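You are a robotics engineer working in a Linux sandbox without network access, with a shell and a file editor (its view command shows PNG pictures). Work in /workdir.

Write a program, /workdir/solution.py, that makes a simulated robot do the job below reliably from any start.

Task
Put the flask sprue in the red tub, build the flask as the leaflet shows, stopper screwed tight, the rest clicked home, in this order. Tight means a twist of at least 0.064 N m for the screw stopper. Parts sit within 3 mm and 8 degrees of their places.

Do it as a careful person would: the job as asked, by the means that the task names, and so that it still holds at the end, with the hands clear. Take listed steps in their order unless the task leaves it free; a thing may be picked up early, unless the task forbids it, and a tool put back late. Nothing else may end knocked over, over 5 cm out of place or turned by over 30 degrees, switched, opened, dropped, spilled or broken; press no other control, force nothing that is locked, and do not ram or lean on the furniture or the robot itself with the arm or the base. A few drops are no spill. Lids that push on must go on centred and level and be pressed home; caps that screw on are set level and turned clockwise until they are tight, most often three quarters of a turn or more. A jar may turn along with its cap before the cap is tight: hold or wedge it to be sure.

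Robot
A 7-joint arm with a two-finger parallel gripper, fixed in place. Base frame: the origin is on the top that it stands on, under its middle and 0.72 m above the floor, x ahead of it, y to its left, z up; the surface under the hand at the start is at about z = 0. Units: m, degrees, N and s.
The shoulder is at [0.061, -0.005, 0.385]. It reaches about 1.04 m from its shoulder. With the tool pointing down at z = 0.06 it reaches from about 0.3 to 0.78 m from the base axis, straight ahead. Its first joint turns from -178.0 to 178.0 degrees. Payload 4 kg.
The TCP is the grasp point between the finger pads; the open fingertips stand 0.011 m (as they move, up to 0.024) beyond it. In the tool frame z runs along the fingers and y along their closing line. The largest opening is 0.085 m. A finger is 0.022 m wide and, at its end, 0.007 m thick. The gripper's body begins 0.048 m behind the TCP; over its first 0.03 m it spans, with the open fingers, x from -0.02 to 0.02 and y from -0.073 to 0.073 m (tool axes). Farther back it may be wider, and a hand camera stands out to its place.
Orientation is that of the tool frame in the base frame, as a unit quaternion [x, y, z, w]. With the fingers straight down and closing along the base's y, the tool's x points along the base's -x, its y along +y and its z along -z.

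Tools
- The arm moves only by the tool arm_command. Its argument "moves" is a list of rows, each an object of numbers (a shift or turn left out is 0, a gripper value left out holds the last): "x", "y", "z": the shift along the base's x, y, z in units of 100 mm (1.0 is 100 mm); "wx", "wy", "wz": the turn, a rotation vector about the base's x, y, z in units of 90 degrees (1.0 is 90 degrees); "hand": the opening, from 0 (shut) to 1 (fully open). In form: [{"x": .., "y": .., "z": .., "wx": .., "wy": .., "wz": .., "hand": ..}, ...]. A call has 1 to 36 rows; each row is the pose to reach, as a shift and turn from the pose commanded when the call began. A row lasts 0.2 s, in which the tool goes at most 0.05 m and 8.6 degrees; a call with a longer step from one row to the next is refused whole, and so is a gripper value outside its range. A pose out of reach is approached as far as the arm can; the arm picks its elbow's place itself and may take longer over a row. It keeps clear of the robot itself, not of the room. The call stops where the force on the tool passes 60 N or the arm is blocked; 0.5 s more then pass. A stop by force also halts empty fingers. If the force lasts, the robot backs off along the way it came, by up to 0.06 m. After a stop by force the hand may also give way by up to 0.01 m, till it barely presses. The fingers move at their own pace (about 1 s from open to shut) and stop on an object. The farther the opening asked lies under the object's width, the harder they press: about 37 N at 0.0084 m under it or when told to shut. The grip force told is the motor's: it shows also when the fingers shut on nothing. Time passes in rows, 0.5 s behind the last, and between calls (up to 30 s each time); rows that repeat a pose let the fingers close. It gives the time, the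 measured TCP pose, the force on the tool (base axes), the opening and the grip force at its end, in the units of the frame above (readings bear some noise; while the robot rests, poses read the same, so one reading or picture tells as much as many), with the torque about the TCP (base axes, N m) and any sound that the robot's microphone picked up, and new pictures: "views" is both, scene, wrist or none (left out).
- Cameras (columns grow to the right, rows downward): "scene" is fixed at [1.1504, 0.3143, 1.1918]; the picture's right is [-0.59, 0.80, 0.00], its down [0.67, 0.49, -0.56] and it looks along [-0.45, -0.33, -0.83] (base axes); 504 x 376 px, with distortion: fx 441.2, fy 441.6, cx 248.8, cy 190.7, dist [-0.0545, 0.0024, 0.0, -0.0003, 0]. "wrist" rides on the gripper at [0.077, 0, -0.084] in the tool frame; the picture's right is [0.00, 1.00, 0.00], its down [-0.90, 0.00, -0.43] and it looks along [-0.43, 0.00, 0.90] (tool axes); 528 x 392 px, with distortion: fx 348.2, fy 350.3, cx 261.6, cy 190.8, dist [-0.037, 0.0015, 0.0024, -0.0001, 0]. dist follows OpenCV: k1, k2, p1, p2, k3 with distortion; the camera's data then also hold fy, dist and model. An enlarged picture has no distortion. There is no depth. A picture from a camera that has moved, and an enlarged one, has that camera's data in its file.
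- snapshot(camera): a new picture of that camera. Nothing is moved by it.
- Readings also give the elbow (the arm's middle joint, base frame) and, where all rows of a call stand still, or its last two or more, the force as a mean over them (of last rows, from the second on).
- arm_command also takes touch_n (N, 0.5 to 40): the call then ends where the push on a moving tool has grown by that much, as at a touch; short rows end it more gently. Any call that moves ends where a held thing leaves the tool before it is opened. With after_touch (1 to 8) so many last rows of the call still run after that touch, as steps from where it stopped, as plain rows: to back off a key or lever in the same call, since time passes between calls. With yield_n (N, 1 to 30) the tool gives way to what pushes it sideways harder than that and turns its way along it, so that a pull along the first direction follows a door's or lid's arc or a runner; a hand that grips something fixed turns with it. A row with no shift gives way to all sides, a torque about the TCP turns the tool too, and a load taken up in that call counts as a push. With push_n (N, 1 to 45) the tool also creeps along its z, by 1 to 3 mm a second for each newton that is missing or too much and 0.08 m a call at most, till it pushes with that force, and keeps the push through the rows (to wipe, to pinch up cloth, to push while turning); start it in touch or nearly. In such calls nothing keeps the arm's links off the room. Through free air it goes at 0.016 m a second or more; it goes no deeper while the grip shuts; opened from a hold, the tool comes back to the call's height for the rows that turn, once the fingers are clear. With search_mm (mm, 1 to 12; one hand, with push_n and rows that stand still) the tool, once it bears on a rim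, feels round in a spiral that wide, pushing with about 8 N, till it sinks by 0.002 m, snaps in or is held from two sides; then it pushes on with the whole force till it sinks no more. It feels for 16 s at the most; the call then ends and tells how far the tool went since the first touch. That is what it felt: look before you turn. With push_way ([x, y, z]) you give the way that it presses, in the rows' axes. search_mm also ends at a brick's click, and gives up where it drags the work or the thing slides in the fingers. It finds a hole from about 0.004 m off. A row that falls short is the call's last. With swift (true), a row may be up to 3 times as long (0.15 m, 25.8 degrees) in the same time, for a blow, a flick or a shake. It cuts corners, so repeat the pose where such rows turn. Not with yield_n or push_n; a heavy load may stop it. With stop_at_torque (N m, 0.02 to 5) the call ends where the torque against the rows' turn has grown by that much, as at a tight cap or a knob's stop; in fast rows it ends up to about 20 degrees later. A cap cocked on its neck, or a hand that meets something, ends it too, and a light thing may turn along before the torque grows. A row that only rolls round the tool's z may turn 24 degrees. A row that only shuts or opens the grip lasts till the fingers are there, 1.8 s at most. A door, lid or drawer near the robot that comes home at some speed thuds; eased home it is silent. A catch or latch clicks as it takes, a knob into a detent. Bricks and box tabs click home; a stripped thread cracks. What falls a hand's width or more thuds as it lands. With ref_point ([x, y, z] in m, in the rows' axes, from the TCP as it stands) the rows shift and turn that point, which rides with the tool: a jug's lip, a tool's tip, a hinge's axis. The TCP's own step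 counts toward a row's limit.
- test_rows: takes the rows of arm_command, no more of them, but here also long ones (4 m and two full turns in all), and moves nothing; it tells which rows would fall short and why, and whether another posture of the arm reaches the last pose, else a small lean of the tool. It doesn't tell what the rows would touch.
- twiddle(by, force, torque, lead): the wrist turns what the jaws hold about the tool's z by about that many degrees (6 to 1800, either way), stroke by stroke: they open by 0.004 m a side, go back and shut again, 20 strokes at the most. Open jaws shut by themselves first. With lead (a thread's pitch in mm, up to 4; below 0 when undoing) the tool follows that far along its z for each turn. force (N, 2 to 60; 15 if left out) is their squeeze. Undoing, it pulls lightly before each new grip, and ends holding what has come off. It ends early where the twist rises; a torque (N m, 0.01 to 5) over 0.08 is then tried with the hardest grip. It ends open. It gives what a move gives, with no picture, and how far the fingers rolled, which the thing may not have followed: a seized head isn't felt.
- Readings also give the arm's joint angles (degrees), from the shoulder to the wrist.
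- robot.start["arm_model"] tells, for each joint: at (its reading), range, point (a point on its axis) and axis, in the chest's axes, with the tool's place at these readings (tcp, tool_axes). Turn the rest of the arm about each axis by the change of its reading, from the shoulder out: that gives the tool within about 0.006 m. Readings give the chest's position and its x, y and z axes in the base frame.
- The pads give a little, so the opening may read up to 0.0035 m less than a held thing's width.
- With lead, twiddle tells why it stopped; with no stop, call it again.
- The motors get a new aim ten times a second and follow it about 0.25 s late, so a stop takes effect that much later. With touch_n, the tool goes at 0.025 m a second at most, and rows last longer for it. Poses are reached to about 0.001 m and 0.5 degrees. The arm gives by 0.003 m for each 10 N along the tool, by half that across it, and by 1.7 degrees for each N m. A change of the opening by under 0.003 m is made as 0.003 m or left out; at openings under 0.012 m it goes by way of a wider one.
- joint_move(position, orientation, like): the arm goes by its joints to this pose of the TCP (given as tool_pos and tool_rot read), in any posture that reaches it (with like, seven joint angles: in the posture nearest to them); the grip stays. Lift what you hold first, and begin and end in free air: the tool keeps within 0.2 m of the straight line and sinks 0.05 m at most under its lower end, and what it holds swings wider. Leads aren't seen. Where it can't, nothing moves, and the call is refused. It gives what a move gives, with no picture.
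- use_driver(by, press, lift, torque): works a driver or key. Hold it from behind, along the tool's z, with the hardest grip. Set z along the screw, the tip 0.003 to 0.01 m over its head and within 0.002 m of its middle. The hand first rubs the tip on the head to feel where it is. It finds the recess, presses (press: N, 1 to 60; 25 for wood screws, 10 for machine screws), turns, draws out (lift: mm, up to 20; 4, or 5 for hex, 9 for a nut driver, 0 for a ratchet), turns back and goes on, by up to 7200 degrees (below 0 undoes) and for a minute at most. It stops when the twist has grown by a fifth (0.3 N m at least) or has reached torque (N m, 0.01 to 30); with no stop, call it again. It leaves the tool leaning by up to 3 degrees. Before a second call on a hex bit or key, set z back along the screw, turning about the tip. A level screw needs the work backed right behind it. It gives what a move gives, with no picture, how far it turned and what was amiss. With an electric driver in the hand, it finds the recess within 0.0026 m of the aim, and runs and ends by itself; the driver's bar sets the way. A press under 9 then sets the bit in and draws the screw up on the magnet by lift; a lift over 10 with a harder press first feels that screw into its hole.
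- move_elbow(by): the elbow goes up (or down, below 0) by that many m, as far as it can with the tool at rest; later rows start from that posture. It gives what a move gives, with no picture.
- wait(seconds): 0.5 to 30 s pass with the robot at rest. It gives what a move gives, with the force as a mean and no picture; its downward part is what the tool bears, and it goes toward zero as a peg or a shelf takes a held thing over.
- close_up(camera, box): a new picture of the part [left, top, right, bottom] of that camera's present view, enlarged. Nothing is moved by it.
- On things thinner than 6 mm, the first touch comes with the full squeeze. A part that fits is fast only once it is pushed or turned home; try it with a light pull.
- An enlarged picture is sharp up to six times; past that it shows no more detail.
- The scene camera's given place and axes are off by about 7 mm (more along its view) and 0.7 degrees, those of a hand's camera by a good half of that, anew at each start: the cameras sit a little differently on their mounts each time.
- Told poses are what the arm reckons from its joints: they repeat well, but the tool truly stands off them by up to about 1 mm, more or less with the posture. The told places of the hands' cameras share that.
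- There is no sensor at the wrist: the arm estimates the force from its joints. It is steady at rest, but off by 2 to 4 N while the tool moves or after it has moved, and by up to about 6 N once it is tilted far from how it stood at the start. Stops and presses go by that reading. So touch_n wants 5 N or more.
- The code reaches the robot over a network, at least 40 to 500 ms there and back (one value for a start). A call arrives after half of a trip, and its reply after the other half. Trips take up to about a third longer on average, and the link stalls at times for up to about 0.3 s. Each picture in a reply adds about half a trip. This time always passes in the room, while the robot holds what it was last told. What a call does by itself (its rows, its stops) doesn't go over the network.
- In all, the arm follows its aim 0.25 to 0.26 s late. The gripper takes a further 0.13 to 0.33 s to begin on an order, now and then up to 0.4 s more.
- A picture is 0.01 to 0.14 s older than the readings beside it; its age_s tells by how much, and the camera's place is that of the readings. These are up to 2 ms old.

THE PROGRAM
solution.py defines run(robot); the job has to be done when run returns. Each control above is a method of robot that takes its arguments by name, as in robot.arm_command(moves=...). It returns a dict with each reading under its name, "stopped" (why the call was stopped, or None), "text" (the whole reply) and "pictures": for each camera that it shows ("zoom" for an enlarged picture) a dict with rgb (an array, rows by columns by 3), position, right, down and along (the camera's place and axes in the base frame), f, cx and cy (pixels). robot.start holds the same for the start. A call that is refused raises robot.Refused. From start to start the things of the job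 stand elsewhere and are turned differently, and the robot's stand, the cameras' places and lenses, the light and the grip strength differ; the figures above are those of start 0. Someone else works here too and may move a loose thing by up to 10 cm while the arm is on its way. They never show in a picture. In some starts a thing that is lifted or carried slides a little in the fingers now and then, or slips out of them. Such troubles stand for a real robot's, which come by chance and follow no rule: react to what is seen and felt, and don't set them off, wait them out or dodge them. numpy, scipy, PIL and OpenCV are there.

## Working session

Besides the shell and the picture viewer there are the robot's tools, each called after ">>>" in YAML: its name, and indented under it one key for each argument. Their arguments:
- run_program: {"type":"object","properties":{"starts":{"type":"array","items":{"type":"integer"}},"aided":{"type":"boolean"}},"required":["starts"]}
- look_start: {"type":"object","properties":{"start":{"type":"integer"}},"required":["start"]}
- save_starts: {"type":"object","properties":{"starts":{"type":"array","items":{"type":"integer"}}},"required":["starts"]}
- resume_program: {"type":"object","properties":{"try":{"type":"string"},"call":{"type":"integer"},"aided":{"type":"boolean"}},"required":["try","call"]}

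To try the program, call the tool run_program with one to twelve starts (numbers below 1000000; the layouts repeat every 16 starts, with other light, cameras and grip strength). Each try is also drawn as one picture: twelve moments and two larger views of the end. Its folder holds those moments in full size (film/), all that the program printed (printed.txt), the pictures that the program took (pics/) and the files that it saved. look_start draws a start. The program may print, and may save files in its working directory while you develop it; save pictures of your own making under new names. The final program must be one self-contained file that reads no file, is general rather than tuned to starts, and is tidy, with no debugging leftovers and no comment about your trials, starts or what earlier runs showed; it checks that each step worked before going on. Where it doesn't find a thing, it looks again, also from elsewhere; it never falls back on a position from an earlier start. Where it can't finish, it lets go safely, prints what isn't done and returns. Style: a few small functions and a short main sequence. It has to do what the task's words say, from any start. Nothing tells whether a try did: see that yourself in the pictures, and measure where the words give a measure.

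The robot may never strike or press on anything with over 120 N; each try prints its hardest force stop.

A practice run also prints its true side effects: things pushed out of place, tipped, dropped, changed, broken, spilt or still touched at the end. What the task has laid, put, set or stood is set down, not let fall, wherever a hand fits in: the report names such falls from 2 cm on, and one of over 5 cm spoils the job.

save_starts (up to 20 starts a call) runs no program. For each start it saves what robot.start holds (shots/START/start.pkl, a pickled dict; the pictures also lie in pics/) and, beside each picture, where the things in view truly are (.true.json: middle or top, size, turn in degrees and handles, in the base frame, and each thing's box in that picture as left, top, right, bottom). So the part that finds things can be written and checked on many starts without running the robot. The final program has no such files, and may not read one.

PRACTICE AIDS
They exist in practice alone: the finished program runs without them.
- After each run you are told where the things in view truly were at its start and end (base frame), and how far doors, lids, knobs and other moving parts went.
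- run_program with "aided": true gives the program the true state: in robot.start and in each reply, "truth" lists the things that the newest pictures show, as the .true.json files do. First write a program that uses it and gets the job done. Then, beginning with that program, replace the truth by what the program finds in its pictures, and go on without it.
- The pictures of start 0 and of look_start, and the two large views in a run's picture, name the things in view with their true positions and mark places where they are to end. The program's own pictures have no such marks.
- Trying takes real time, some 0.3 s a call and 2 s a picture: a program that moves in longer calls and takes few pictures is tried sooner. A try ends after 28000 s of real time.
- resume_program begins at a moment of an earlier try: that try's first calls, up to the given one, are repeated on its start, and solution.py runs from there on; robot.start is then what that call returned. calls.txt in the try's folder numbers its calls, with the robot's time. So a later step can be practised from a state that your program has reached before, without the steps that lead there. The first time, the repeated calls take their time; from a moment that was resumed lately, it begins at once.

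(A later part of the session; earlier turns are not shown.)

```bash
cd /workdir && cat src/50_handle.py
```

```text
# ---------------------------------------------------------------- handling parts

class Bench:
    """What is known of the table, at whose middle the fixed camera looks: where the things are and which parts are built in."""

    def __init__(self, robot):
        position, along = (np.array(robot.start["pictures"]["scene"][key]) for key in ("position", "along"))
        self.middle = position - along * position[2] / along[2]
        self.table = hull(self.middle + 0.12 * ROUND)
        self.things, self.built, self.may_lie = {}, [], {"shell", "sprue"}
        self.surveyed, self.sprue = False, "fast"

    def loose(self):
        return ["sprue"] * (self.sprue == "loose") + [name for name in ORDER if name not in self.built]

    def require(self, *names):
        for name in names:
            if name not in self.things:
                raise Trouble(f"the {name} was not found")

    def handle_yaw(self):
        """The leaflet shows the handle towards the fixture's edge that is on the reader's right."""
        edge = self.things["fixture"].yaw
        return edge + 90 * round((self.things["leaflet"].yaw + 90 - edge) / 90)

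    def obstacles_for(self, name, but):
        """The obstacles, with the flask as high as it will be when this part's turn comes."""
        flask = Thing(self.things["fixture"].at + 0.014 * UP, self.handle_yaw())
        index = list(PARTS).index(name)
        return np.vstack([obstacles(self.things, but), columns("foot" if index < 4 else "liner" if index < 7 else "shell", flask)])


def draw_in(arm, bench):
    """Bring the hand over the table and stand the upper arm upright, from where the arm can take any posture."""
    arm.move(np.r_[arm.position[:2], 0.42])
    swing = bearing(bench.middle - SHOULDER)
    twist = (arm.joints[0] + arm.joints[2] - swing) / 2
    arm.swing(np.array([swing + twist, 0.0, twist, 105.0, 0.0, 75.0, arm.joints[6]]))


def survey(arm, bench):
    """Look over the whole table for the things, from more places if one is missing."""
    things, views = bench.things, []
    for count in range(1, 19):
        travel(arm, *next_station(bench.table, views, obstacles(things)), obstacles(things), 0.085)
        views.append(arm.look())
        if count > 2 and "fixture" not in things:
            with contextlib.suppress(Trouble):
                things.update({name: calibrate(arm, thing) for name, thing in find_fittings(views, bench.table, ["fixture"]).items()})
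        views = [view.remount(arm.mount) for view in views]
        if not bench.surveyed:
            bench.table = find_table(views, bench.middle, things.get("fixture"))
        if count in (10, 14, 18):
            things.update(find_fittings(views, bench.table, ["tub", "leaflet"]))
            if all(name in things for name in FITTINGS) and find_loose(arm, bench, views, bench.may_lie if count < 18 else PARTS):
                break
    bench.require(*FITTINGS)
    bench.surveyed = True


def find_loose(arm, bench, views, fallen):
    """Find the loose parts anew; true if all are there. One in doubt gets a close look, and its next likeliest place if it fails that."""
    things = bench.things
    seen = [sighting for name in bench.loose() for sighting in sightings(views, bench.table, name, name in fallen)]
    for name in bench.loose():
        things.pop(name, None)
    while scores := enter(seen, things):
        seen = [(score, name, thing, eye) for score, name, thing, eye in seen
                if name not in scores or np.linalg.norm(thing.at - things[name].at) > 0.02 + PARTS[name].height]
        if scores.pop("shell", None) and things["shell"].upright:
            things["shell"] = Thing(things["shell"].at, find_handle(views, things["shell"])[0])
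        for name in [name for name in scores if scores[name] < 0.8 or name in fallen]:
            try:
                look_for(arm, bench, name)
            except Trouble:
                del things[name]
    return all(name in things for name in bench.loose())


def look_for(arm, bench, name):
    """Find the part again near where it was and see how it rests: in a wide picture, then in a close one."""
    part, things = PARTS[name], bench.things
    if not things[name].upright:
        bench.may_lie.add(name)
    travel(arm, *vantage(things[name].point(part.height / 2), 0.17 + part.height / 2, obstacles(things)), obstacles(things), 0.085)
    for size, least in ((1.0, 0.4), (max(2 * part.radius, part.height) + 0.05, 0.65)):
        spot, others = things[name].point(part.height / 2), {other: things[other] for other in things if other != name}
        view = arm.look(spot, size)
        seen = sightings([view], hull(spot + 0.07 * ROUND), name, name in bench.may_lie, [things[name]])
        if not enter(seen, others, least) or inside(bench.table, others[name].at) < -0.06:
            raise Trouble(f"the {name} is not where it was")
        things[name] = others[name]
    flat = np.array([spot for other in FLAT if other in things and other != name for spot in columns(other, things[other])])
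    if (np.linalg.norm(flat[:, :2] - things[name].point(part.height / 2)[:2], axis=1) < flat[:, 2] + 0.7 * part.radius).any():
        measure_perch(arm, bench, name, view)


def measure_perch(arm, bench, name, first):
    """Find the height and the tilt of a part that has landed on something, with a second view from the other side."""
    part, thing, blocks = PARTS[name], bench.things[name], obstacles(bench.things)
    thing = twisted(thing, 0.0, *shifts(0.01 * (first.origin - thing.at) / first.origin[2]))
    spot, yaw = thing.point(part.height / 2), yaw_and_lean(arm.axes)[0]
    travel(arm, *vantage(spot, 0.17, blocks, yaw + np.arange(120, 241, 30)), blocks, 0.085)
    views = [first, arm.look(spot, max(2 * part.radius, part.height) + 0.05)]
    for by in (0.012, 0.004, 0.002):
        thing = fit(views, part.section, thing, shifts(*(by * np.eye(3))))[0]
        thing = fit(views, part.section, thing, shifts(by / 2 * UP) + turns([25 * by, 0, 0], [0, 25 * by, 0]))[0]
    bench.things[name] = thing


def locate(arm, name, thing, within=0.01):
    """Where the part is exactly, from a close look at where it should be."""
    part = PARTS[name]
    view = arm.look(thing.point(part.tip), 2 * part.radius + 0.04)
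    found, sharp = fit([view], part.section, thing, on_table(part, thing, within))
    if sharp < part.sharp or np.linalg.norm(found.point(part.tip) - thing.point(part.tip)) > 1.3 * within:
        raise Trouble(f"the {name} is not where it was")
    return found


def check_grip(arm):
    if not arm.gripping() or abs(arm.opening - PARTS[arm.holding].width) > 0.005:
        raise Trouble(f"the {arm.holding} is not held")


def pick_up(arm, bench, name, yaw, lean):
    part, things = PARTS[name], bench.things
    above = (max(0.04, part.height - part.tip + 0.015) if things[name].upright else 0.065) * UP
    position, axes = grip_pose(part, things[name], yaw, lean)
    bench.may_lie.add(name)
    travel(arm, position + above, axes, obstacles(things), part.opening)
    things[name] = locate(arm, name, things[name])
    position, axes = grip_pose(part, things[name], yaw, lean)
    arm.settle(position + above - 0.005 * UP, axes)
    arm.move(position, axes, step=0.005, touch_n=9)
    if arm.position[2] > position[2] + 0.002:
        raise Trouble(f"the fingers met something on their way to the {name}")
    if things[name].upright:
        things[name] = locate(arm, name, things[name], within=0.004)
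    arm.move(*grip_pose(part, things[name], yaw, lean))
    arm.grip(max(part.width - (0.009 if part.height > 0.1 else 0.005), 0.0))
    arm.holding, arm.hold = name, things.pop(name).seen_from(arm.position, arm.axes)
    arm.hold.at[1] -= arm.hold.point(part.tip)[1] + part.aside
    arm.rise(0.03, step=0.008)
    check_grip(arm)


def measure_hold(arm):
    """See how the part sits in the fingers now."""
    part, thing = PARTS[arm.holding], arm.hold.carried_to(arm.position, arm.axes)
    view = arm.look(thing.point(part.tip), 2 * part.radius + 0.03)
    (_, unmoved), (found, sharp) = (fit([view], part.section, thing, shifts(*(by * arm.axes.T[::2]))) for by in (0.001, 0.007))
    if sharp > max(part.sharp, 1.4 * unmoved):
        arm.hold = found.seen_from(arm.position, arm.axes)


def measure_droop(arm):
    """See how far a long part that was lifted by its end has sagged in the fingers; it always does a little."""
    part, view = PARTS[arm.holding], arm.look()
    slides = np.array(shifts(*(arm.axes @ [x, 0, z] for x, z in itertools.product(np.linspace(-0.004, 0.004, 5), repeat=2))))

    def sagged(by):
        hold = twisted(arm.hold, part.tip + 0.004, *turns([0, np.radians(by) * np.sign(arm.hold.axes[0, 2]), 0]))
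        return edge_scores(view, part.section, hold.carried_to(arm.position, arm.axes), slides, 2.0).max() - 0.003 * abs(by - 7), hold

    arm.hold = max(map(sagged, range(-2, 35, 3)), key=lambda pair: pair[0])[1]


def underside(arm):
    """The height of the held part's underside, whichever way up it is."""
    held = arm.hold.carried_to(arm.position, arm.axes)
    return held.at[2] - (0.0 if held.upright else resting(PARTS[arm.holding], np.zeros(3), held.axes).at[2])


def lower(arm, height):
    """Lower the held part until it bears on something, or is a little under this height."""
    arm.rise(min(height - 0.003 - underside(arm), 0.0), step=0.004, touch_n=6)


def let_go(arm, bench):
    name, place = arm.holding, arm.hold.carried_to(arm.position, arm.axes)
    arm.grip(PARTS[name].opening)
    bench.things[name], arm.holding = Thing(place.at, place.yaw), None
    arm.rise(0.05, step=0.015)


def put_down(arm, bench, place):
    """Set the held part on the table. One that hangs askew in the fingers meets it early, with its edge."""
    name = arm.holding
    position, axes = carrying(arm.hold, place)
    travel(arm, position + 0.035 * UP, axes, obstacles(bench.things))
    check_grip(arm)
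    if PARTS[name].height > 0.1 and abs(arm.hold.axes[2, 2]) < 0.3:
        measure_droop(arm)
        position, axes = carrying(arm.hold, place)
        arm.move(position + 0.025 * UP, axes, step=0.01)
    lower(arm, -0.012)
    if underside(arm) > 0.005 + 0.25 * PARTS[name].radius:
        raise Trouble(f"something is in the way of the {name}")
    let_go(arm, bench)
    bench.things[name] = place
    look_for(arm, bench, name)


def make_room(arm, bench, name, spared=()):
    """Move the parts that keep the hand from this one, but not those spared; returns the grips that are then free."""
    things = bench.things

    def grips_without(*names):
        return grips(name, things[name], obstacles(things, but=[name, *names]))

    while not grips_without():
        near = {other: np.linalg.norm(things[other].at - things[name].point(PARTS[name].tip)) for other in bench.loose()
                if other in things and other not in (name, *spared)}
        near = [other for other in sorted(near, key=near.get) if near[other] < 0.3]
        if not grips_without(*near):
            raise Trouble(f"the hand cannot get at the {name}")
        spared = (*spared, max(near, key=lambda other: len(grips_without(other))))
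        stage(arm, bench, spared[-1], (*spared, name))
    return grips_without()


def stage(arm, bench, name, spared=()):
    """Set the part down where the hand can take it from above; elsewhere than now if it is in the way of those spared."""
    part, things = PARTS[name], bench.things
    for _, *grip in make_room(arm, bench, name, spared):
        hold = things[name].seen_from(*grip_pose(part, things[name], *grip))
        blocks = bench.obstacles_for(name, but=[] if spared else [name])
        place = free_place(name, hold, bench.table, blocks, near=[things[name].at, things["fixture"].at])
        if place:
            pick_up(arm, bench, name, *grip)
            return put_down(arm, bench, place)
    raise Trouble(f"there is no free place for the {name}")


def clear_fixture(arm, bench):
    """Move the parts that the hand could not get at beside the finished flask."""
    for index, name in enumerate(bench.loose()):
        if name in bench.things:
            thing, blocks = bench.things[name], bench.obstacles_for(name, but=bench.loose()[:index + 1])
            near = np.linalg.norm(thing.at - bench.things["fixture"].at) < 0.1 + PARTS[name].radius
            if near and PARTS[name].height > 0.04 or not any(grip[0] > 0.6 * ENOUGH for grip in grips(name, thing, blocks)):
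                stage(arm, bench, name)


def fetch(arm, bench, name, *goal):
    """Take the part from straight above, with a grip that also suits the goal, if there is one."""
    for _ in range(5):
        if name == "shell" and bench.things[name].upright:
            measure_shell(arm, bench, PARTS[name].height)
        free, *grip = best_grip(PARTS[name], [bench.things[name], *goal], obstacles(bench.things, but=[name]))
        if free > 0.6 * ENOUGH and bench.things[name].upright:
            return pick_up(arm, bench, name, *grip)
        stage(arm, bench, name)
    raise Trouble(f"the hand cannot get at the {name}")
```

```bash
cd /workdir && cat src/60_job.py
```

```text
# ---------------------------------------------------------------- the sprue

def look_round(arm, bench, thing, top, size):
    """Two close views of a standing thing from opposite sides, with the open fingers well over its top."""
    views, swing = [], bearing(thing.at - SHOULDER)
    first = 90 if wrap(yaw_and_lean(arm.axes)[0] - swing) > 0 else -90
    for yaw in (first, -first):
        travel(arm, np.r_[thing.at[:2], top + 0.05], attitude(swing + yaw), obstacles(bench.things), 0.085)
        views.append(arm.look(np.r_[thing.at[:2], top], size))
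    return views


def measure_shell(arm, bench, top):
    """Find the standing shell's axis and handle."""
    shell = bench.things["shell"]
    views = look_round(arm, bench, shell, top, 0.16)
    shell, sharp = fit(views, PARTS["shell"].section, shell, on_table(PARTS["shell"], shell, 0.012))
    yaw, clear = find_handle(views, shell)
    if sharp < PARTS["shell"].sharp or clear < 0.2:
        raise Trouble("the shell is not where it was")
    bench.things["shell"] = Thing(shell.at, yaw)


def pry_pose(shell, towards, side):
    """Fingers astride the sprue's post, leaning so that their ends bear on the shell's rim; also that point of the rim."""
    axes = attitude(towards, 25) if side > 0 else attitude(towards + 180, -25)
    rim = shell.point(0.195) + 0.019 * heading(towards)
    return rim - axes @ [0.006 * side, 0.0, 0.0244], axes, rim


def pry_sprue(arm, bench, towards, side):
    """Grip the sprue by its post and lever it out over the shell's rim."""
    shell = bench.things["shell"]
    position, axes, rim = pry_pose(shell, towards, side)
    travel(arm, position + 0.07 * UP, axes, obstacles(bench.things), 0.022)
    locate(arm, "shell", shell, within=0.003)
    arm.move(position + 0.008 * UP, axes, step=0.005, touch_n=9)
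    locate(arm, "shell", shell, within=0.003)
    arm.move(position + 0.008 * UP, axes)
    arm.grip(0.014)
    arm.rise(-0.02, step=0.002, touch_n=10)
    if not arm.stopped or abs(arm.position[2] - position[2]) > 0.005:
        raise Trouble("the fingers did not find the shell's rim")
    arm.rise(-0.003, step=0.002)
    arm.grip(0.0)
    if not arm.gripping():
        raise Trouble("the sprue's post is not between the fingers")
    arm.heard.clear()
    lever = turn(np.cross(UP, heading(towards)), 1.5)
    for _ in range(8):
        if bench.sprue == "fast":
            arm.move(rim + lever @ (arm.position - rim), lever @ arm.axes, step=0.002)
            bench.sprue = "loose" if arm.has_heard("pop") else "fast"
    if bench.sprue == "fast":
        raise Trouble("the sprue did not come loose")
    arm.holding, arm.hold = "sprue", Thing(shell.point(0.1845)).seen_from(arm.position, arm.axes)
    arm.rise(0.03, step=0.005)


def look_at_tub(arm, bench):
    """A picture from over the tub; from other sides too if it is not where it was."""
    things = bench.things
    for yaw in (0, 75, -75, 0):
        spot = things["tub"].at
        travel(arm, spot + 0.3 * UP, attitude(bearing(spot - SHOULDER) + yaw, 5), obstacles(things), 0.085)
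        view = arm.look()
        found = find_fittings([view], hull(spot + 0.01 * ROUND), ["tub"])
        things.update(found)
        if found and np.linalg.norm(things["tub"].at - spot) < 0.02:
            return view
    raise Trouble("the tub is not where it was")


def sprue_in_tub(arm, bench):
    view, tub = look_at_tub(arm, bench), bench.things["tub"]
    floor = tub.at + level_grid((-0.056, -0.056), (0.056, 0.056), 0.015, cell=0.001) @ tub.axes.T
    return (view.sample(view.tones[..., 1], floor) < -0.1).sum() > 100


def put_in_tub(arm, bench):
    """Set the held sprue down on the floor of the tub, the same way up as it is now."""
    things, held = bench.things, arm.hold.carried_to(arm.position, arm.axes)
    look_at_tub(arm, bench)
    spots = things["tub"].at + level_grid((-0.02, -0.02), (0.03, 0.03), 0.004, cell=0.02).reshape(-1, 3) @ things["tub"].axes.T
    blocks = obstacles(things, but=["tub"])
    poses = [(spot, carrying(arm.hold, resting(PARTS["sprue"], spot, turn(UP, yaw) @ held.axes))) for spot in spots for yaw in range(0, 360, 15)]
    position, axes = max(poses, key=lambda pair: ease(pair[1], 0.03, blocks) - 0.15 * np.linalg.norm(pair[0] - things["tub"].at))[1]
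    travel(arm, position + 0.07 * UP, axes, obstacles(things))
    check_grip(arm)
    arm.move(position + 0.015 * UP, axes, step=0.005, touch_n=8)
    lower(arm, -0.005)
    if underside(arm) > 0.025:
        raise Trouble("the sprue did not reach the tub's floor")
    arm.grip(0.03)
    arm.holding = None
    arm.rise(0.07, step=0.015)


def take_sprue(arm, bench):
    """Pry along the sprue's crossbar, which runs towards the handle, so that the fingertips go down beside it."""
    bench.require("shell")
    for _ in range(3):
        if bench.things["shell"].upright:
            measure_shell(arm, bench, 0.248)
            shell, blocks = bench.things["shell"], obstacles(bench.things, but=["shell"])
            free, *way = max((ease(pry_pose(shell, *way)[:2], 0.016, blocks), *way)
                             for way in itertools.product((shell.yaw, shell.yaw + 180), (1, -1)))
            if free > ENOUGH:
                return pry_sprue(arm, bench, *way)
        stage(arm, bench, "shell")
    raise Trouble("the hand cannot get at the sprue")


def remove_sprue(arm, bench):
    """A sprue that fell and is neither on the table nor in the tub is under the shell or back in its neck."""
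    if "sprue" in bench.things:
        pick_up(arm, bench, "sprue", *make_room(arm, bench, "sprue")[0][1:])
    elif bench.sprue == "fast":
        take_sprue(arm, bench)
    elif not arm.holding and not sprue_in_tub(arm, bench):
        stage(arm, bench, "shell", ["sprue"])
        take_sprue(arm, bench)
    if arm.holding:
        put_in_tub(arm, bench)
    if not sprue_in_tub(arm, bench):
        raise Trouble("the sprue is not in the tub")
    bench.sprue = "in the tub"


# ---------------------------------------------------------------- building

def measure_part(arm, bench, name):
    """Find the part that was just put on the flask; returns how far it stands over its seat."""
    part, thing = PARTS[name], bench.things[name]
    views = look_round(arm, bench, thing, thing.at[2] + part.height, 2 * part.radius + 0.03)
    thing, sharp = fit(views, part.section, thing, shifts(*(0.005 * np.eye(3))))
    if sharp < part.sharp:
        bench.built.remove(name)
        del bench.things[name]
        raise Trouble(f"the {name} is not on the flask")
    bench.things[name] = Thing(thing.at, bench.things[name].yaw)
    return thing.at[2] - part.seat


def push_home(arm, part):
    """Push the part down, harder each time if it is to click and has not, then ease off."""
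    for force in part.snap * np.array([1.0, 1.4, 1.8]) if part.snap else [8.0]:
        if not arm.has_heard("snap"):
            arm.push(min(float(force), 42.0), rows=8)
    arm.push(2, rows=5)


def press(arm, bench, name):
    """Press the part down with the fingertips."""
    part, thing = PARTS[name], bench.things[name]
    reach = part.height + fingertip(part.press)
    travel(arm, thing.at + (reach + 0.03) * UP, attitude(yaw_and_lean(arm.axes)[0]), obstacles(bench.things))
    arm.grip(part.press)
    arm.rise(part.seat - 0.002 + reach - arm.position[2], step=0.003, touch_n=6)
    push_home(arm, part)
    bench.things[name] = Thing(np.r_[thing.at[:2], max(arm.position[2] - reach, part.seat)], thing.yaw)
    arm.rise(0.04)


def set_on(arm, bench, name, place):
    """Lower the held part into the flask, feeling for the way in if it bears on a rim."""
    part = PARTS[name]
    position, axes = carrying(arm.hold, place)
    above = (part.entry + 0.008 - place.at[2]) * UP
    travel(arm, position + above, axes, obstacles(bench.things))
    check_grip(arm)
    measure_hold(arm)
    position, axes = carrying(arm.hold, place)
    arm.settle(position + above, axes)
    for slid in (0.0025, 0.0025, 0.008, 0.008):
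        lower(arm, part.release)
        if underside(arm) < part.release + slid or not arm.gripping():
            return
        arm.push(8, rows=3, search_mm=4)
        arm.push(2, rows=3)
        if underside(arm) > part.release + slid:
            arm.move(np.r_[position[:2], arm.position[2] + 0.002], step=0.002)
    raise Trouble(f"the {name} does not go in")


def put_on(arm, bench, name, place):
    """Bring the part to the flask and let go of it there."""
    part = PARTS[name]
    if name == "shell":
        fetch(arm, bench, name, place)
    else:
        fetch(arm, bench, name)
        place = best_turn(part, arm.hold, place.at, obstacles(bench.things, but=["fixture", *bench.built]))[1]
    set_on(arm, bench, name, place)
    if part.snap and part.release == part.seat and arm.gripping():
        push_home(arm, part)
    let_go(arm, bench)


def add_part(arm, bench, name):
    """Put the part on the flask, press it home and see that it is. One that fell and is not on the table may be on the flask."""
    part, things = PARTS[name], bench.things
    if name not in bench.built:
        base = things["foot" if name == "shell" else bench.built[-1] if bench.built else "fixture"]
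        place = Thing(np.r_[base.at[:2], part.release], bench.handle_yaw())
        arm.heard.clear()
        if name in things and np.linalg.norm((things[name].at - place.at)[:2]) > 0.004:
            put_on(arm, bench, name, place)
        things.setdefault(name, place)
        bench.built.append(name)
    for _ in range(3):
        if part.press is not None and not arm.has_heard("snap"):
            press(arm, bench, name)
        home = measure_part(arm, bench, name) < 0.002 + (name == "stopper") * (part.release - part.seat)
        if home and (arm.has_heard("snap") or not part.snap):
            return
    if not home:
        raise Trouble(f"the {name} is not home")
    print(f"The {name} is down on its seat, but no click was heard.")


def grip_flask(arm, bench, tip, width, yaw):
    """Grip the flask on its axis, with the fingertips at this height."""
    position = np.r_[bench.things["shell"].at[:2], tip + fingertip(width)]
    axes = attitude(bearing(position - SHOULDER) + yaw)
    travel(arm, position + 0.045 * UP, axes, obstacles(bench.things), width + 0.014)
    arm.settle(position, axes)


def roll(arm, by, **options):
    arm.follow([(arm.position, turn(UP, angle) @ arm.axes) for angle in np.linspace(0, by, int(abs(by) / 2.5) + 2)[1:]], **options)


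def tighten(arm, bench):
    """One stroke on the stopper, under a push that wedges the flask in its nest; true if the twist ended it early."""
    part = PARTS["stopper"]
    grip_flask(arm, bench, part.seat + 0.0125, part.width, 40)
    arm.grip(part.width - 0.009)
    arm.push(10, rows=3)
    before = yaw_and_lean(arm.axes)[0]
    roll(arm, -80, push_n=10, push_way=[0, 0, -1], stop_at_torque=0.2)
    stuck = "torque" in (arm.stopped or "") and wrap(before - yaw_and_lean(arm.axes)[0]) < 15
    arm.push(2, rows=3)
    arm.grip(part.opening)
    arm.rise(0.04)
    return stuck


def screw_stopper(arm, bench):
    """Screw the stopper down until it twice withstands far more than the twist asked, or takes the flask along."""
    part, things = PARTS["stopper"], bench.things
    add_part(arm, bench, "stopper")
    if things["stopper"].at[2] > part.seat + 0.002:
        grip_flask(arm, bench, part.release + 0.0125, part.width, 60)
        arm.read(arm.robot.twiddle(by=660, force=15, torque=0.075, lead=3))
        arm.rise(0.03)
        things["stopper"] = Thing(np.r_[things["stopper"].at[:2], part.seat])
    measure_shell(arm, bench, part.seat + part.height)
    held = 0
    for _ in range(16):
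        before, stuck = things["shell"].yaw, tighten(arm, bench)
        measure_shell(arm, bench, part.seat + part.height)
        held = held + 1 if stuck or wrap(before - things["shell"].yaw) > 4.0 else 0
        if held == 2:
            break
    if held < 2 or measure_part(arm, bench, "stopper") > 0.002:
        raise Trouble("the stopper is not tight")


def align_handle(arm, bench):
    """Turn the flask in its nest until the handle points as the leaflet shows."""
    for _ in range(4):
        measure_shell(arm, bench, PARTS["stopper"].seat + PARTS["stopper"].height)
        off = wrap(bench.handle_yaw() - bench.things["shell"].yaw)
        if abs(off) < 3.0:
            return
        grip_flask(arm, bench, 0.1945, 0.062, -off / 2)
        arm.grip(0.053)
        roll(arm, off)
        arm.grip(0.076)
        arm.rise(0.05)
    raise Trouble("the handle does not point as the leaflet shows")


def recover(arm, bench):
    """Free the hand without dropping anything and lift it clear."""
    name = arm.holding
    if name and arm.gripping():
        arm.rise(0.04)
        place = free_place(name, arm.hold, bench.table, bench.obstacles_for(name, but=[]), [arm.position * [1, 1, 0]])
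        if place:
            with contextlib.suppress(Trouble):
                return put_down(arm, bench, place)
    if arm.holding and arm.gripping():
        lower(arm, -0.012)
    arm.holding = None
    arm.grip(min(arm.opening + 0.008, 0.085))
    arm.rise(0.05)


def attempt(step, arm, bench, *arguments):
    """Do the step; after a mishap, free the hand, look over the table and try again."""
    for left in (4, 3, 2, 1, 0):
        try:
            if (left < 4 or not bench.surveyed) and not arm.holding:
                survey(arm, bench)
            return step(arm, bench, *arguments)
        except Exception:
            if not (left and arm.holding == "sprue" and arm.gripping()):
                recover(arm, bench)
            if not left:
                raise


def run(robot):
    arm, bench = Arm(robot), Bench(robot)
    try:
        draw_in(arm, bench)
        attempt(remove_sprue, arm, bench)
        for name in ORDER:
            if name == "liner":
                attempt(clear_fixture, arm, bench)
            if name == "stopper":
                attempt(screw_stopper, arm, bench)
                attempt(align_handle, arm, bench)
            else:
                attempt(add_part, arm, bench, name)
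    except Exception as trouble:
        print(f"Not finished: {trouble}. Not built in: {', '.join(bench.loose()) or 'nothing'}.")
    arm.rise(0.08)
```

```bash
cd /workdir && cat dev/trace.py && cat tmp/perch.py && cat dev/log.sh && ls runs/067_start3 | head -80 && W=200 dev/log.sh 3 | head -120
```

```text
import pickle, time, traceback, functools
NAMES={'flask foot':'foot','liner cushion':'cushion','steel liner':'liner','rubber collar':'collar','tea strainer':'strainer','small flask shell':'shell','neck gasket':'gasket','screw stopper':'stopper','stopper spring':'spring','pouring button':'button','inner cup':'inner cup','flask cup':'cup','red tub':'tub','leaflet':'leaflet','flask sprue':'sprue'}
RAW={}; STATE={'n':0,'t':0,'calls':0,'arm':None,'bench':None,'pic':0}; LOGF=open('log.txt','w')
def log(*a):
    print('%3d %4.0f'%(STATE['calls'],STATE['t']),*a,file=LOGF,flush=True)
def mm(v): return '('+' '.join('%.1f'%(x*1e3) for x in np.ravel(v))+')'
def fmt(v):
    if isinstance(v,Thing): return mm(v.at)+'y%.0f'%v.yaw+('t%.1f'%np.degrees(np.arccos(min(1,v.axes[2,2]))) if v.axes[2,2]<0.9999 else '')
    if isinstance(v,(float,np.floating)): return '%.4g'%v
    if isinstance(v,(tuple,list)): return '['+', '.join(fmt(x) for x in v[:4])+']'
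    if isinstance(v,(str,int,np.integer,np.bool_)) or v is None: return str(v)
    return ''
def true(name):
    if name=='stopper' and 'shell' in RAW and 'stopper' in STATE['bench'].built: return true1(name)+' shell y%s'%RAW['shell']['yaw']
    return true1(name)
def true1(name):
    t=RAW.get(name)
    if not t or 'centre' not in t: return ''
    c=np.array(t['centre'],float)
    if name in PARTS and t['tilt']<45: c=c-UP*PARTS[name].height/2-(0.0175*heading(t['yaw']) if name=='shell' else 0)
    return 'TRUE%s y%s t%s'%(mm(c),t['yaw'],t['tilt'])
def slide(call,r):
    arm=STATE['arm']; n=arm.holding if arm else None
    if 'tool_pos' not in r or not r.get('truth'): return
    t=next((t for t in r['truth'] if NAMES[t['name']]==n),None)
    if not n: STATE['in']=None
    if not t: return
    ax=Rotation.from_quat(r['tool_rot']).as_matrix(); c=(np.array(t['centre'])-r['tool_pos'])@ax; old=STATE.get('in')
    if old and old[0]==n and np.linalg.norm(c-old[1])>0.002: log('   ~SLIDE',n,call,'by(tool)',mm(c-old[1]),'by(base)',mm(ax@(c-old[1])),'tilt',old[2],t['tilt'],'z%.0f'%(t['centre'][2]*1e3),'w%.1f sq%.0f'%(r['grip_width']*1e3,r['finger_force']))
    if not old or old[0]!=n or np.linalg.norm(c-old[1])>0.002: STATE['in']=(n,c,t['tilt'])
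class Spy:
    def __init__(s,robot): s._r=robot; s.start=robot.start; s.Refused=robot.Refused; s.note(robot.start)
    def note(s,r):
        for t in r.get('truth') or []: RAW[NAMES[t['name']]]=t
        STATE['t']=r.get('t',STATE['t'])
    def __getattr__(s,name):
        def call(**kw):
            STATE['calls']+=1
            try: r=getattr(s._r,name)(**kw)
            except s.Refused as e: STATE['calls']-=1; log('   REFUSED',name,str(e)[:40],np.round(STATE['arm'].joints).astype(int),np.round(kw.get('like',0)).astype(int),mm(kw.get('position',0))); raise
            s.note(r); slide(name,r)
            if name not in('close_up','snapshot'):
                odd=[l[:130] for l in r['text'].split('\n') if not l.startswith(('t:','tool_','wrist_f','torque','grip_w','finger_f','joint','elbow','chest','mean f'))]
                if STATE['arm'] and STATE['arm'].holding and 'finger_force' in r and r['finger_force']<8 and r['grip_width']>STATE['arm'].asked+0.002 and r['grip_width']<PARTS.get(STATE['arm'].holding,PARTS['foot']).width+0.005: log('   ~SLACK',STATE['arm'].holding,r['finger_force'])
                odd=['touch' if 'as much as was asked' in l else l for l in odd]
                opts={k:v for k,v in kw.items() if k in('push_n','search_mm','by','stop_at_torque')}
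                if odd or (opts and set(opts)!={'push_n'}) or opts.get('push_n',0)>10: log('     ',name[:3],opts or '',mm(r['tool_pos']),'F',r['wrist_force'],'w%.1f'%(r['grip_width']*1e3),*odd)
            return r
        return call
def traced(name,what=None):
    f=globals()[name]
    @functools.wraps(f)
    def g(*a,**k):
        arm=STATE['arm']; held=arm.holding if arm else None
        if what=='head': log(name,*[fmt(x) for x in a if fmt(x)])
        try: r=f(*a,**k)
        except Trouble as e:
            if not getattr(e,'told',0): log('!! TROUBLE in',name,':',e,'w%.1f sq%.0f'%(arm.opening*1e3,arm.squeeze)); e.told=1
            raise
        if what!='head':
            n=next((x for x in a if isinstance(x,str)),what or held)
            log('  ',name,*[fmt(x) for x in a if fmt(x)],'->',fmt(r),'|',fmt(STATE['bench'].things.get(n)) if name in('measure_part','measure_shell','let_go','put_down','look_for','measure_perch') else '',fmt(arm.hold.carried_to(arm.position,arm.axes))+' w%.1f sq%.0f'%(arm.opening*1e3,arm.squeeze) if arm.holding else '',true(n))
        return r
    globals()[name]=g
_fit=fit
def fit(views,section,thing,freedoms):
    r=_fit(views,section,thing,freedoms)
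    if not STATE.get('quiet'):
        STATE['pic']+=1; n=next(k for k,p in PARTS.items() if p.section is section)
        log('      fit#%d'%STATE['pic'],n,'moved',mm(r[0].at-thing.at),'sharp %.2f'%r[1])
        pickle.dump(dict(views=[(v.picture,v.hand,v.mountv) for v in views],name=n,before=(thing.at,thing.axes),after=(r[0].at,r[0].axes),freedoms=freedoms,true=RAW.get(n)),open('fit%03d.pkl'%STATE['pic'],'wb'))
    return r
_look=Arm.look
def look(self,*a,**k):
    v=_look(self,*a,**k); v.hand=(self.position,self.axes,self.opening); v.mountv=self.mount; return v
Arm.look=look
_si=sightings; _en=enter
def sightings(views,area,name,fallen,expected=()):
    STATE['quiet']=1; r=_si(views,area,name,fallen,expected); STATE['quiet']=0
    if STATE.get('views') is not views or STATE.get('nv')!=len(views): STATE.update(views=views,nv=len(views),area=area,names=[],fallen=[],old={n:(t.at,t.axes) for n,t in STATE['bench'].things.items()},fresh=1)
    STATE['names'].append(name); STATE['fallen']+=[name]*bool(fallen); return r
def enter(seen,things,*a):
    r=_en(seen,things,*a); views=STATE['views']; names=STATE['names']
    if STATE.pop('fresh',0):
        STATE['n']+=1
        pickle.dump(dict(views=[(v.picture,v.hand) for v in views],mount=STATE['arm'].mount,wood=STATE['arm'].wood,table=STATE['area'],raw=RAW,names=names,things=STATE['old'],fallen=STATE['fallen']),open('parts%d.pkl'%STATE['n'],'wb'))
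        log('   found#%d'%STATE['n'],len(views),'views;',' '.join(n+(fmt(things[n])+'s%.2f'%r[n] if n in r else ' MISSING') for n in names if len(views)==1 or n not in r or n=='shell' or r[n]<0.8 or not things[n].upright or (n in RAW and np.hypot(*(things[n].at-RAW[n]['centre'])[:2])>0.003)))
    elif r: log('   next:',' '.join(n+fmt(things[n])+'s%.2f'%r[n] for n in r))
    return r
_rec=recover
def recover(*a):
    import sys
    if sys.exc_info()[0] not in (None,Trouble): log('!! TROUBLE unexpected',traceback.format_exc()[-900:])
    return _rec(*a)
_cal=calibrate
def calibrate(arm,f):
    r=_cal(arm,f); log('   calibrated',fmt(f),'->',fmt(r),'%.1f'%r.yaw,mm(arm.mount)); return r
def dump(tag):
    b,a=STATE['bench'],STATE['arm']
    log('STATE',tag,repr(dict(things={n:(t.at.round(5).tolist(),t.axes.round(5).tolist()) for n,t in b.things.items()},built=b.built,table=b.table.round(3).tolist() if b.table is not None else None,mount=a.mount.round(6).tolist(),wood=a.wood.round(4).tolist(),extra={k:v for k,v in vars(b).items() if isinstance(v,(bool,set,str,float))})))
_ai=Arm.__init__; _bi=Bench.__init__
def ai(s,robot):
    if 'wrist' not in robot.start.get('pictures',{}): robot.start['pictures']={'wrist':robot.snapshot(camera='wrist')['pictures']['wrist'],'scene':robot.snapshot(camera='scene')['pictures']['scene']}
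    _ai(s,robot); STATE['arm']=s
def bi(s,robot): _bi(s,robot); STATE['bench']=s
Arm.__init__=ai; Bench.__init__=bi
for n in ('survey','stage','add_part','remove_sprue','pry_sprue','put_in_tub','screw_stopper','pick_up','recover','align_handle'):
    if n in globals(): traced(n,'head')
for n,w in (('locate',None),('look_for',None),('measure_perch',None),('measure_hold',None),('measure_droop',None),('put_down',None),('let_go',None),('measure_part',None),('measure_shell','shell'),('press',None),('set_on',None),('find_handle','shell'),('tighten','stopper'),('sprue_in_tub','sprue')):
    if n in globals(): traced(n,w)
for n in ('add_part','remove_sprue'):
    def wrapd(f):
        def g(*a): dump(fmt(a[-1])); return f(*a)
        return g
    globals()[n]=wrapd(globals()[n])
def restore(robot,d):
    arm,bench=Arm(robot),Bench(robot); arm.mount=np.array(d['mount']); arm.wood=np.array(d['wood']) if 'wood' in d else None; bench.built=d['built']; bench.table=np.float32(d['table'])
    bench.things.update({n:Thing(a,axes=np.array(x)) for n,(a,x) in d['things'].items()}); vars(bench).update(d['extra']); return arm,bench
_run=run
def run(robot):
    try: (RESUME if 'RESUME' in globals() else _run)(Spy(robot))
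    except Exception as e: log('' if isinstance(e,Trouble) else traceback.format_exc()[-1500:]); print(traceback.format_exc().strip().split('\n')[-1])
    log('END')
CHAOS={'foot':0,'cushion':0}
_so=set_on
def set_on(arm,bench,name,place):
    if CHAOS.get(name,9)<2:
        CHAOS[name]+=1; rng=np.random.default_rng(int(arm.lens['rgb'].astype(int).sum())+CHAOS[name]+len(name))
        off=heading(rng.uniform(0,360))*rng.uniform(*((.015,.085) if name=='foot' else (.008,.06)))
        p,a=carrying(arm.hold,place); travel(arm,p+off+.05*UP,a,obstacles(bench.things))
        k=arm.asked; arm.grip(arm.opening+.01); arm.rise(.02); arm.grip(k); log('CHAOS drop',name,mm(off)); raise Trouble('chaos')
    return _so(arm,bench,name,place)
def RESUME(robot):
    arm,bench=Arm(robot),Bench(robot); draw_in(arm,bench)
    for n in ('foot','cushion'): attempt(add_part,arm,bench,n)
    log('DONE')
#!/bin/bash
# usage: log.sh [start] ; newest run of that start
d=$(ls -d /workdir/runs/*_start${1:-*} | tail -1); grep -v ' STATE ' $d/log.txt | cut -c1-${W:-220}
calls.txt
film
film.png
fit001.pkl
fit002.pkl
fit003.pkl
fit004.pkl
fit005.pkl
fit006.pkl
fit007.pkl
fit008.pkl
fit009.pkl
fit010.pkl
fit011.pkl
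fit012.pkl
fit013.pkl
fit014.pkl
fit015.pkl
fit016.pkl
fit017.pkl
fit018.pkl
fit019.pkl
fit020.pkl
fit021.pkl
fit022.pkl
fit023.pkl
fit024.pkl
fit025.pkl
fit026.pkl
log.txt
parts1.pkl
parts10.pkl
parts11.pkl
parts12.pkl
parts13.pkl
parts14.pkl
parts15.pkl
parts16.pkl
parts17.pkl
parts18.pkl
parts19.pkl
parts2.pkl
parts20.pkl
parts21.pkl
parts22.pkl
parts23.pkl
parts24.pkl
parts25.pkl
parts26.pkl
parts27.pkl
parts28.pkl
parts29.pkl
parts3.pkl
parts30.pkl
parts31.pkl
parts32.pkl
parts33.pkl
parts34.pkl
parts35.pkl
parts36.pkl
parts4.pkl
parts5.pkl
parts6.pkl
parts7.pkl
parts8.pkl
parts9.pkl
pics
printed.txt
solution.py
  2    4 survey
 34   62    calibrated (503.5 260.2 0.0)y3 -> (500.4 259.8 0.0)y-0 -0.2 (0.6 1.2 5.2 -0.4 -3.4 2.6)
 68  115    found#1 10 views; shell(317.7 228.4 0.0)y61s0.89
 68  115    find_handle [, , , ] (317.7 228.4 0.0)y61 -> [162.9, 1.816] |   TRUE(314.9 229.5 0.5) y165.0 t0
 68  115 add_part foot
 68  115 stage foot
 68  115 pick_up foot 15 30
 72  144       fit#1 foot moved (2.0 -0.1 0.0) sharp 0.29
 72  144    locate foot (887.1 232.4 0.0)y0 -> (889.2 232.3 0.0)y0 |   TRUE(889.0 233.0 0.0) y-28.0 t0
 76  149       fit#2 foot moved (0.1 -0.2 0.0) sharp 0.29
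 76  149    locate foot (889.2 232.3 0.0)y0 -> (889.3 232.2 0.0)y0 |   TRUE(889.0 233.0 0.0) y-28.0 t0
 84  168       arm  (585.7 370.3 36.7) F [1.1, -0.3, 1.3] w3.2 touch
 85  170    ~SLIDE foot arm_command by(tool) (-1.7 -0.7 3.9) by(base) (0.1 0.8 -4.3) tilt 5 0 z10 w14.0 sq0
 86  172    let_go -> None | (570.4 410.2 0.3)y15  TRUE(570.0 412.0 0.0) y-13.0 t0
 91  180    found#2 1 views; foot(570.6 411.4 0.0)y0s1.21
 92  180    found#3 1 views; foot(570.3 411.3 0.0)y0s1.46
 92  180    look_for foot -> None | (570.3 411.3 0.0)y0  TRUE(570.0 412.0 0.0) y-13.0 t0
 92  180    put_down (570.0 410.0 0.0)y15 -> None | (570.3 411.3 0.0)y0  TRUE(570.0 412.0 0.0) y-13.0 t0
 92  180 pick_up foot 30 0
 96  188       fit#3 foot moved (0.2 -0.1 0.0) sharp 0.26
 96  188    locate foot (570.3 411.3 0.0)y0 -> (570.5 411.2 0.0)y0 |   TRUE(570.0 412.0 0.0) y-13.0 t0
100  193       fit#4 foot moved (0.0 0.1 0.0) sharp 0.26
100  193    locate foot (570.5 411.2 0.0)y0 -> (570.6 411.3 0.0)y0 |   TRUE(570.0 412.0 0.0) y-13.0 t0
107  205    ~SLIDE foot arm_command by(tool) (15.0 12.9 44.9) by(base) (17.9 -8.7 -44.9) tilt 0 14 z21 w14.0 sq0
108  206    ~SLIDE foot arm_command by(tool) (-0.2 -0.0 20.0) by(base) (-0.2 -0.1 -20.0) tilt 14 14 z21 w14.0 sq0
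109  208 CHAOS drop foot (44.0 -7.4 0.0)
109  208 !! TROUBLE in add_part : chaos w0.0 sq24
109  208 recover
111  211 survey
158  279    found#4 10 views; foot(563.9 242.3 0.0)y0s0.65 shell(317.6 228.7 0.0)y61s0.89 spring(205.1 388.2 0.0)y0s1.11
158  279    find_handle [, , , ] (317.6 228.7 0.0)y61 -> [164.2, 1.367] |   TRUE(314.9 229.5 0.5) y165.0 t0
162  304    found#5 1 views; foot(561.8 242.6 0.0)y0s0.75
163  304    found#6 1 views; foot(562.1 243.7 0.0)y0s0.81
167  316       fit#5 foot moved (-2.3 -1.4 -0.9) sharp 0.14
167  316       fit#6 foot moved (-2.1 0.2 0.5) sharp 0.20
167  316       fit#7 foot moved (0.8 0.0 1.6) sharp 0.25
167  316       fit#8 foot moved (-0.1 0.3 -0.1) sharp 0.26
167  316       fit#9 foot moved (0.1 0.0 0.2) sharp 0.26
167  316       fit#10 foot moved (-0.0 0.0 0.0) sharp 0.26
167  316    measure_perch foot -> None | (560.9 244.1 11.4)y1t13.5  TRUE(563.0 244.0 11.0) y-24.0 t14
167  316    look_for foot -> None | (560.9 244.1 11.4)y1t13.5  TRUE(563.0 244.0 11.0) y-24.0 t14
167  316 add_part foot
167  316 pick_up foot 255 0
171  323       fit#11 foot moved (0.0 -0.5 0.0) sharp 0.24
171  323    locate foot (560.9 244.1 11.4)y1t13.5 -> (560.9 243.6 11.4)y1t13.5 |   TRUE(563.0 244.0 11.0) y-24.0 t14
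175  328       fit#12 foot moved (0.1 0.0 0.0) sharp 0.23
175  328    locate foot (560.9 243.6 11.4)y1t13.5 -> (560.9 243.6 11.4)y1t13.5 |   TRUE(563.0 244.0 11.0) y-24.0 t14
182  346    ~SLIDE foot arm_command by(tool) (13.2 -23.8 42.0) by(base) (6.6 26.3 -42.1) tilt 13 11 z19 w14.0 sq0
183  347    ~SLIDE foot arm_command by(tool) (0.4 -0.6 20.2) by(base) (0.1 0.6 -20.2) tilt 11 11 z19 w14.0 sq0
184  349 CHAOS drop foot (-3.5 52.4 0.0)
184  349 !! TROUBLE in add_part : chaos w0.0 sq24
184  349 recover
186  352 survey
233  420    found#7 10 views; foot(505.0 337.2 0.0)y0s0.70 shell(317.6 228.5 0.0)y61s0.89 spring(206.8 389.4 0.0)y0s1.12
233  420    find_handle [, , , ] (317.6 228.5 0.0)y61 -> [164.1, 1.361] |   TRUE(314.9 229.5 0.5) y165.0 t0
237  444    found#8 1 views; foot(502.8 336.7 0.0)y0s0.79
238  444    found#9 1 views; foot(503.3 336.4 0.0)y0s0.84
242  455       fit#13 foot moved (-1.5 -1.5 -5.4) sharp 0.19
242  455       fit#14 foot moved (0.6 -1.3 0.5) sharp 0.21
242  455       fit#15 foot moved (-0.3 0.5 0.9) sharp 0.22
242  455       fit#16 foot moved (-0.0 -0.1 -0.0) sharp 0.22
242  455       fit#17 foot moved (0.0 0.0 0.0) sharp 0.22
242  455       fit#18 foot moved (0.0 -0.0 -0.0) sharp 0.22
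242  455    measure_perch foot -> None | (504.6 335.3 6.0)y0t9.0  TRUE(504.0 338.0 9.0) y99.0 t11
242  455    look_for foot -> None | (504.6 335.3 6.0)y0t9.0  TRUE(504.0 338.0 9.0) y99.0 t11
242  455 add_part foot
242  455 pick_up foot 135 0
246  463       fit#19 foot moved (0.6 -0.2 0.0) sharp 0.15
246  463    locate foot (504.6 335.3 6.0)y0t9.0 -> (505.2 335.1 6.0)y0t9.0 |   TRUE(504.0 338.0 9.0) y99.0 t11
250  468       fit#20 foot moved (0.4 -0.6 0.0) sharp 0.12
250  468    locate foot (505.2 335.1 6.0)y0t9.0 -> (505.6 334.5 6.0)y0t9.0 |   TRUE(504.0 338.0 9.0) y99.0 t11
257  482       fit#21 foot moved (1.1 0.3 1.1) sharp 0.28
257  482       fit#22 foot moved (1.1 0.3 1.1) sharp 0.28
257  482    measure_hold -> None |  (500.1 260.0 20.9)y-120 w3.8 sq27 TRUE(500.0 261.0 21.0) y-20.0 t2
260  487       arm  (511.6 218.9 41.1) F [-0.1, -0.5, 2.2] w4.6 touch
260  487    set_on foot (500.4 259.8 6.0)y-120 -> None |  (500.6 259.4 6.2)y-120 w4.6 sq26 TRUE(501.0 261.0 8.0) y-19.0 t2
261  488    ~SLIDE foot arm_command by(tool) (-2.2 -1.0 1.3) by(base) (-2.4 0.4 -1.3) tilt 8 0 z16 w14.0 sq0
262  490    let_go -> None | (500.6 259.4 6.2)y-120  TRUE(500.0 260.0 6.0) y-19.0 t0
270  510       fit#23 foot moved (0.0 0.1 -0.3) sharp 0.24
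270  510    measure_part foot -> -5.512e-05 | (500.6 259.5 5.9)y-120  TRUE(500.0 260.0 6.0) y-19.0 t0
270  510 add_part cushion
270  510 pick_up cushion 120 0
274  516       fit#24 cushion moved (0.3 -0.3 0.0) sharp 0.42
274  516    locate cushion (612.0 165.9 0.0)y0 -> (612.4 165.7 0.0)y0 |   TRUE(612.0 166.0 0.0) y-38.0 t0
278  521       fit#25 cushion moved (-0.4 0.1 0.0) sharp 0.40
278  521    locate cushion (612.4 165.7 0.0)y0 -> (611.9 165.7 0.0)y0 |   TRUE(612.0 166.0 0.0) y-38.0 t0
285  537    ~SLIDE cushion arm_command by(tool) (-0.7 -0.7 38.1) by(base) (-1.0 0.3 -38.1) tilt 0 0 z36 w50.0 sq0
286  538    ~SLIDE cushion arm_command by(tool) (0.7 0.6 20.4) by(base) (0.9 -0.2 -20.4) tilt 0 0 z36 w50.0 sq0
287  539 CHAOS drop cushion (-16.2 -38.6 0.0)
287  539 !! TROUBLE in add_part : chaos w36.0 sq0
287  539 recover
289  542 survey
336  611    found#10 10 views; cushion(486.2 222.7 20.5)y-152t90.0s0.67 shell(313.9 227.6 0.0)y61s0.88 spring(207.1 389.7 0.0)y0s1.14
336  611    find_handle [, , , ] (313.9 227.6 0.0)y61 -> [162, 1.47] |   TRUE(314.9 229.5 0.5) y165.0 t0
340  638    found#11 1 views; cushion(483.4 219.8 0.0)y61s0.71
341  638    found#12 1 views; cushion MISSING
341  638 !! TROUBLE in look_for : the cushion is not where it was w84.7 sq0
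357  665    found#13 14 views; cushion(468.4 213.4 20.5)y27t90.0s0.67 shell(314.5 229.5 0.0)y61s0.87
357  665    find_handle [, , , ] (314.5 229.5 0.0)y61 -> [163.2, 2.305] |   TRUE(314.9 229.5 0.5) y165.0 t0
361  693    found#14 1 views; cushion(483.2 219.4 0.0)y61s0.69
362  693    found#15 1 views; cushion MISSING
362  693 !! TROUBLE in look_for : the cushion is not where it was w84.7 sq0
378  719    found#16 18 views; cushion(468.5 221.0 20.5)y-6t90.0s0.69 shell(314.5 229.5 0.0)y61s0.87 spring(206.6 388.8 0.0)y61s1.22 inner cup(425.0 471.7 30.0)y119t180.0s1.29 cup(293.2 406.6 38.6)y-1
378  719    find_handle [, , , ] (314.5 229.5 0.0)y61 -> [163.1, 3.209] |   TRUE(314.9 229.5 0.5) y165.0 t0
382  757    found#17 1 views; inner cup(425.4 471.8 0.0)y61s1.54
383  757    found#18 1 views; inner cup(425.5 471.4 0.0)y61s1.84
383  757    look_for inner cup -> None | (425.5 471.4 0.0)y61  TRUE(425.0 472.0 0.0) y139.0 t0
387  767    found#19 1 views; spring(207.7 384.3 0.0)y0s1.44
388  767    found#20 1 views; spring(208.9 386.0 0.0)y0s1.63
388  767    look_for spring -> None | (208.9 386.0 0.0)y0  TRUE(208.0 386.0 0.0) y33.0 t0
392  774    found#21 1 views; button(410.3 162.8 0.0)y0s1.55
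393  774    found#22 1 views; button(410.1 162.3 0.0)y0s2.00
393  774    look_for button -> None | (410.1 162.3 0.0)y0  TRUE(410.0 163.0 0.0) y-16.0 t0
397  781    found#23 1 views; collar(762.0 139.1 0.0)y0s1.49
398  781    found#24 1 views; collar(761.5 138.8 0.0)y0s1.84
398  781    look_for collar -> None | (761.5 138.8 0.0)y0  TRUE(761.0 139.0 0.0) y116.0 t0
403  791    found#25 1 views; gasket(201.2 507.6 0.0)y0s1.49
404  791    found#26 1 views; gasket(201.0 506.9 0.0)y0s1.93
404  791    look_for gasket -> None | (201.0 506.9 0.0)y0  TRUE(200.0 507.0 0.0) y56.0 t0
408  797    found#27 1 views; cup(269.8 387.1 0.0)y61s1.54
```

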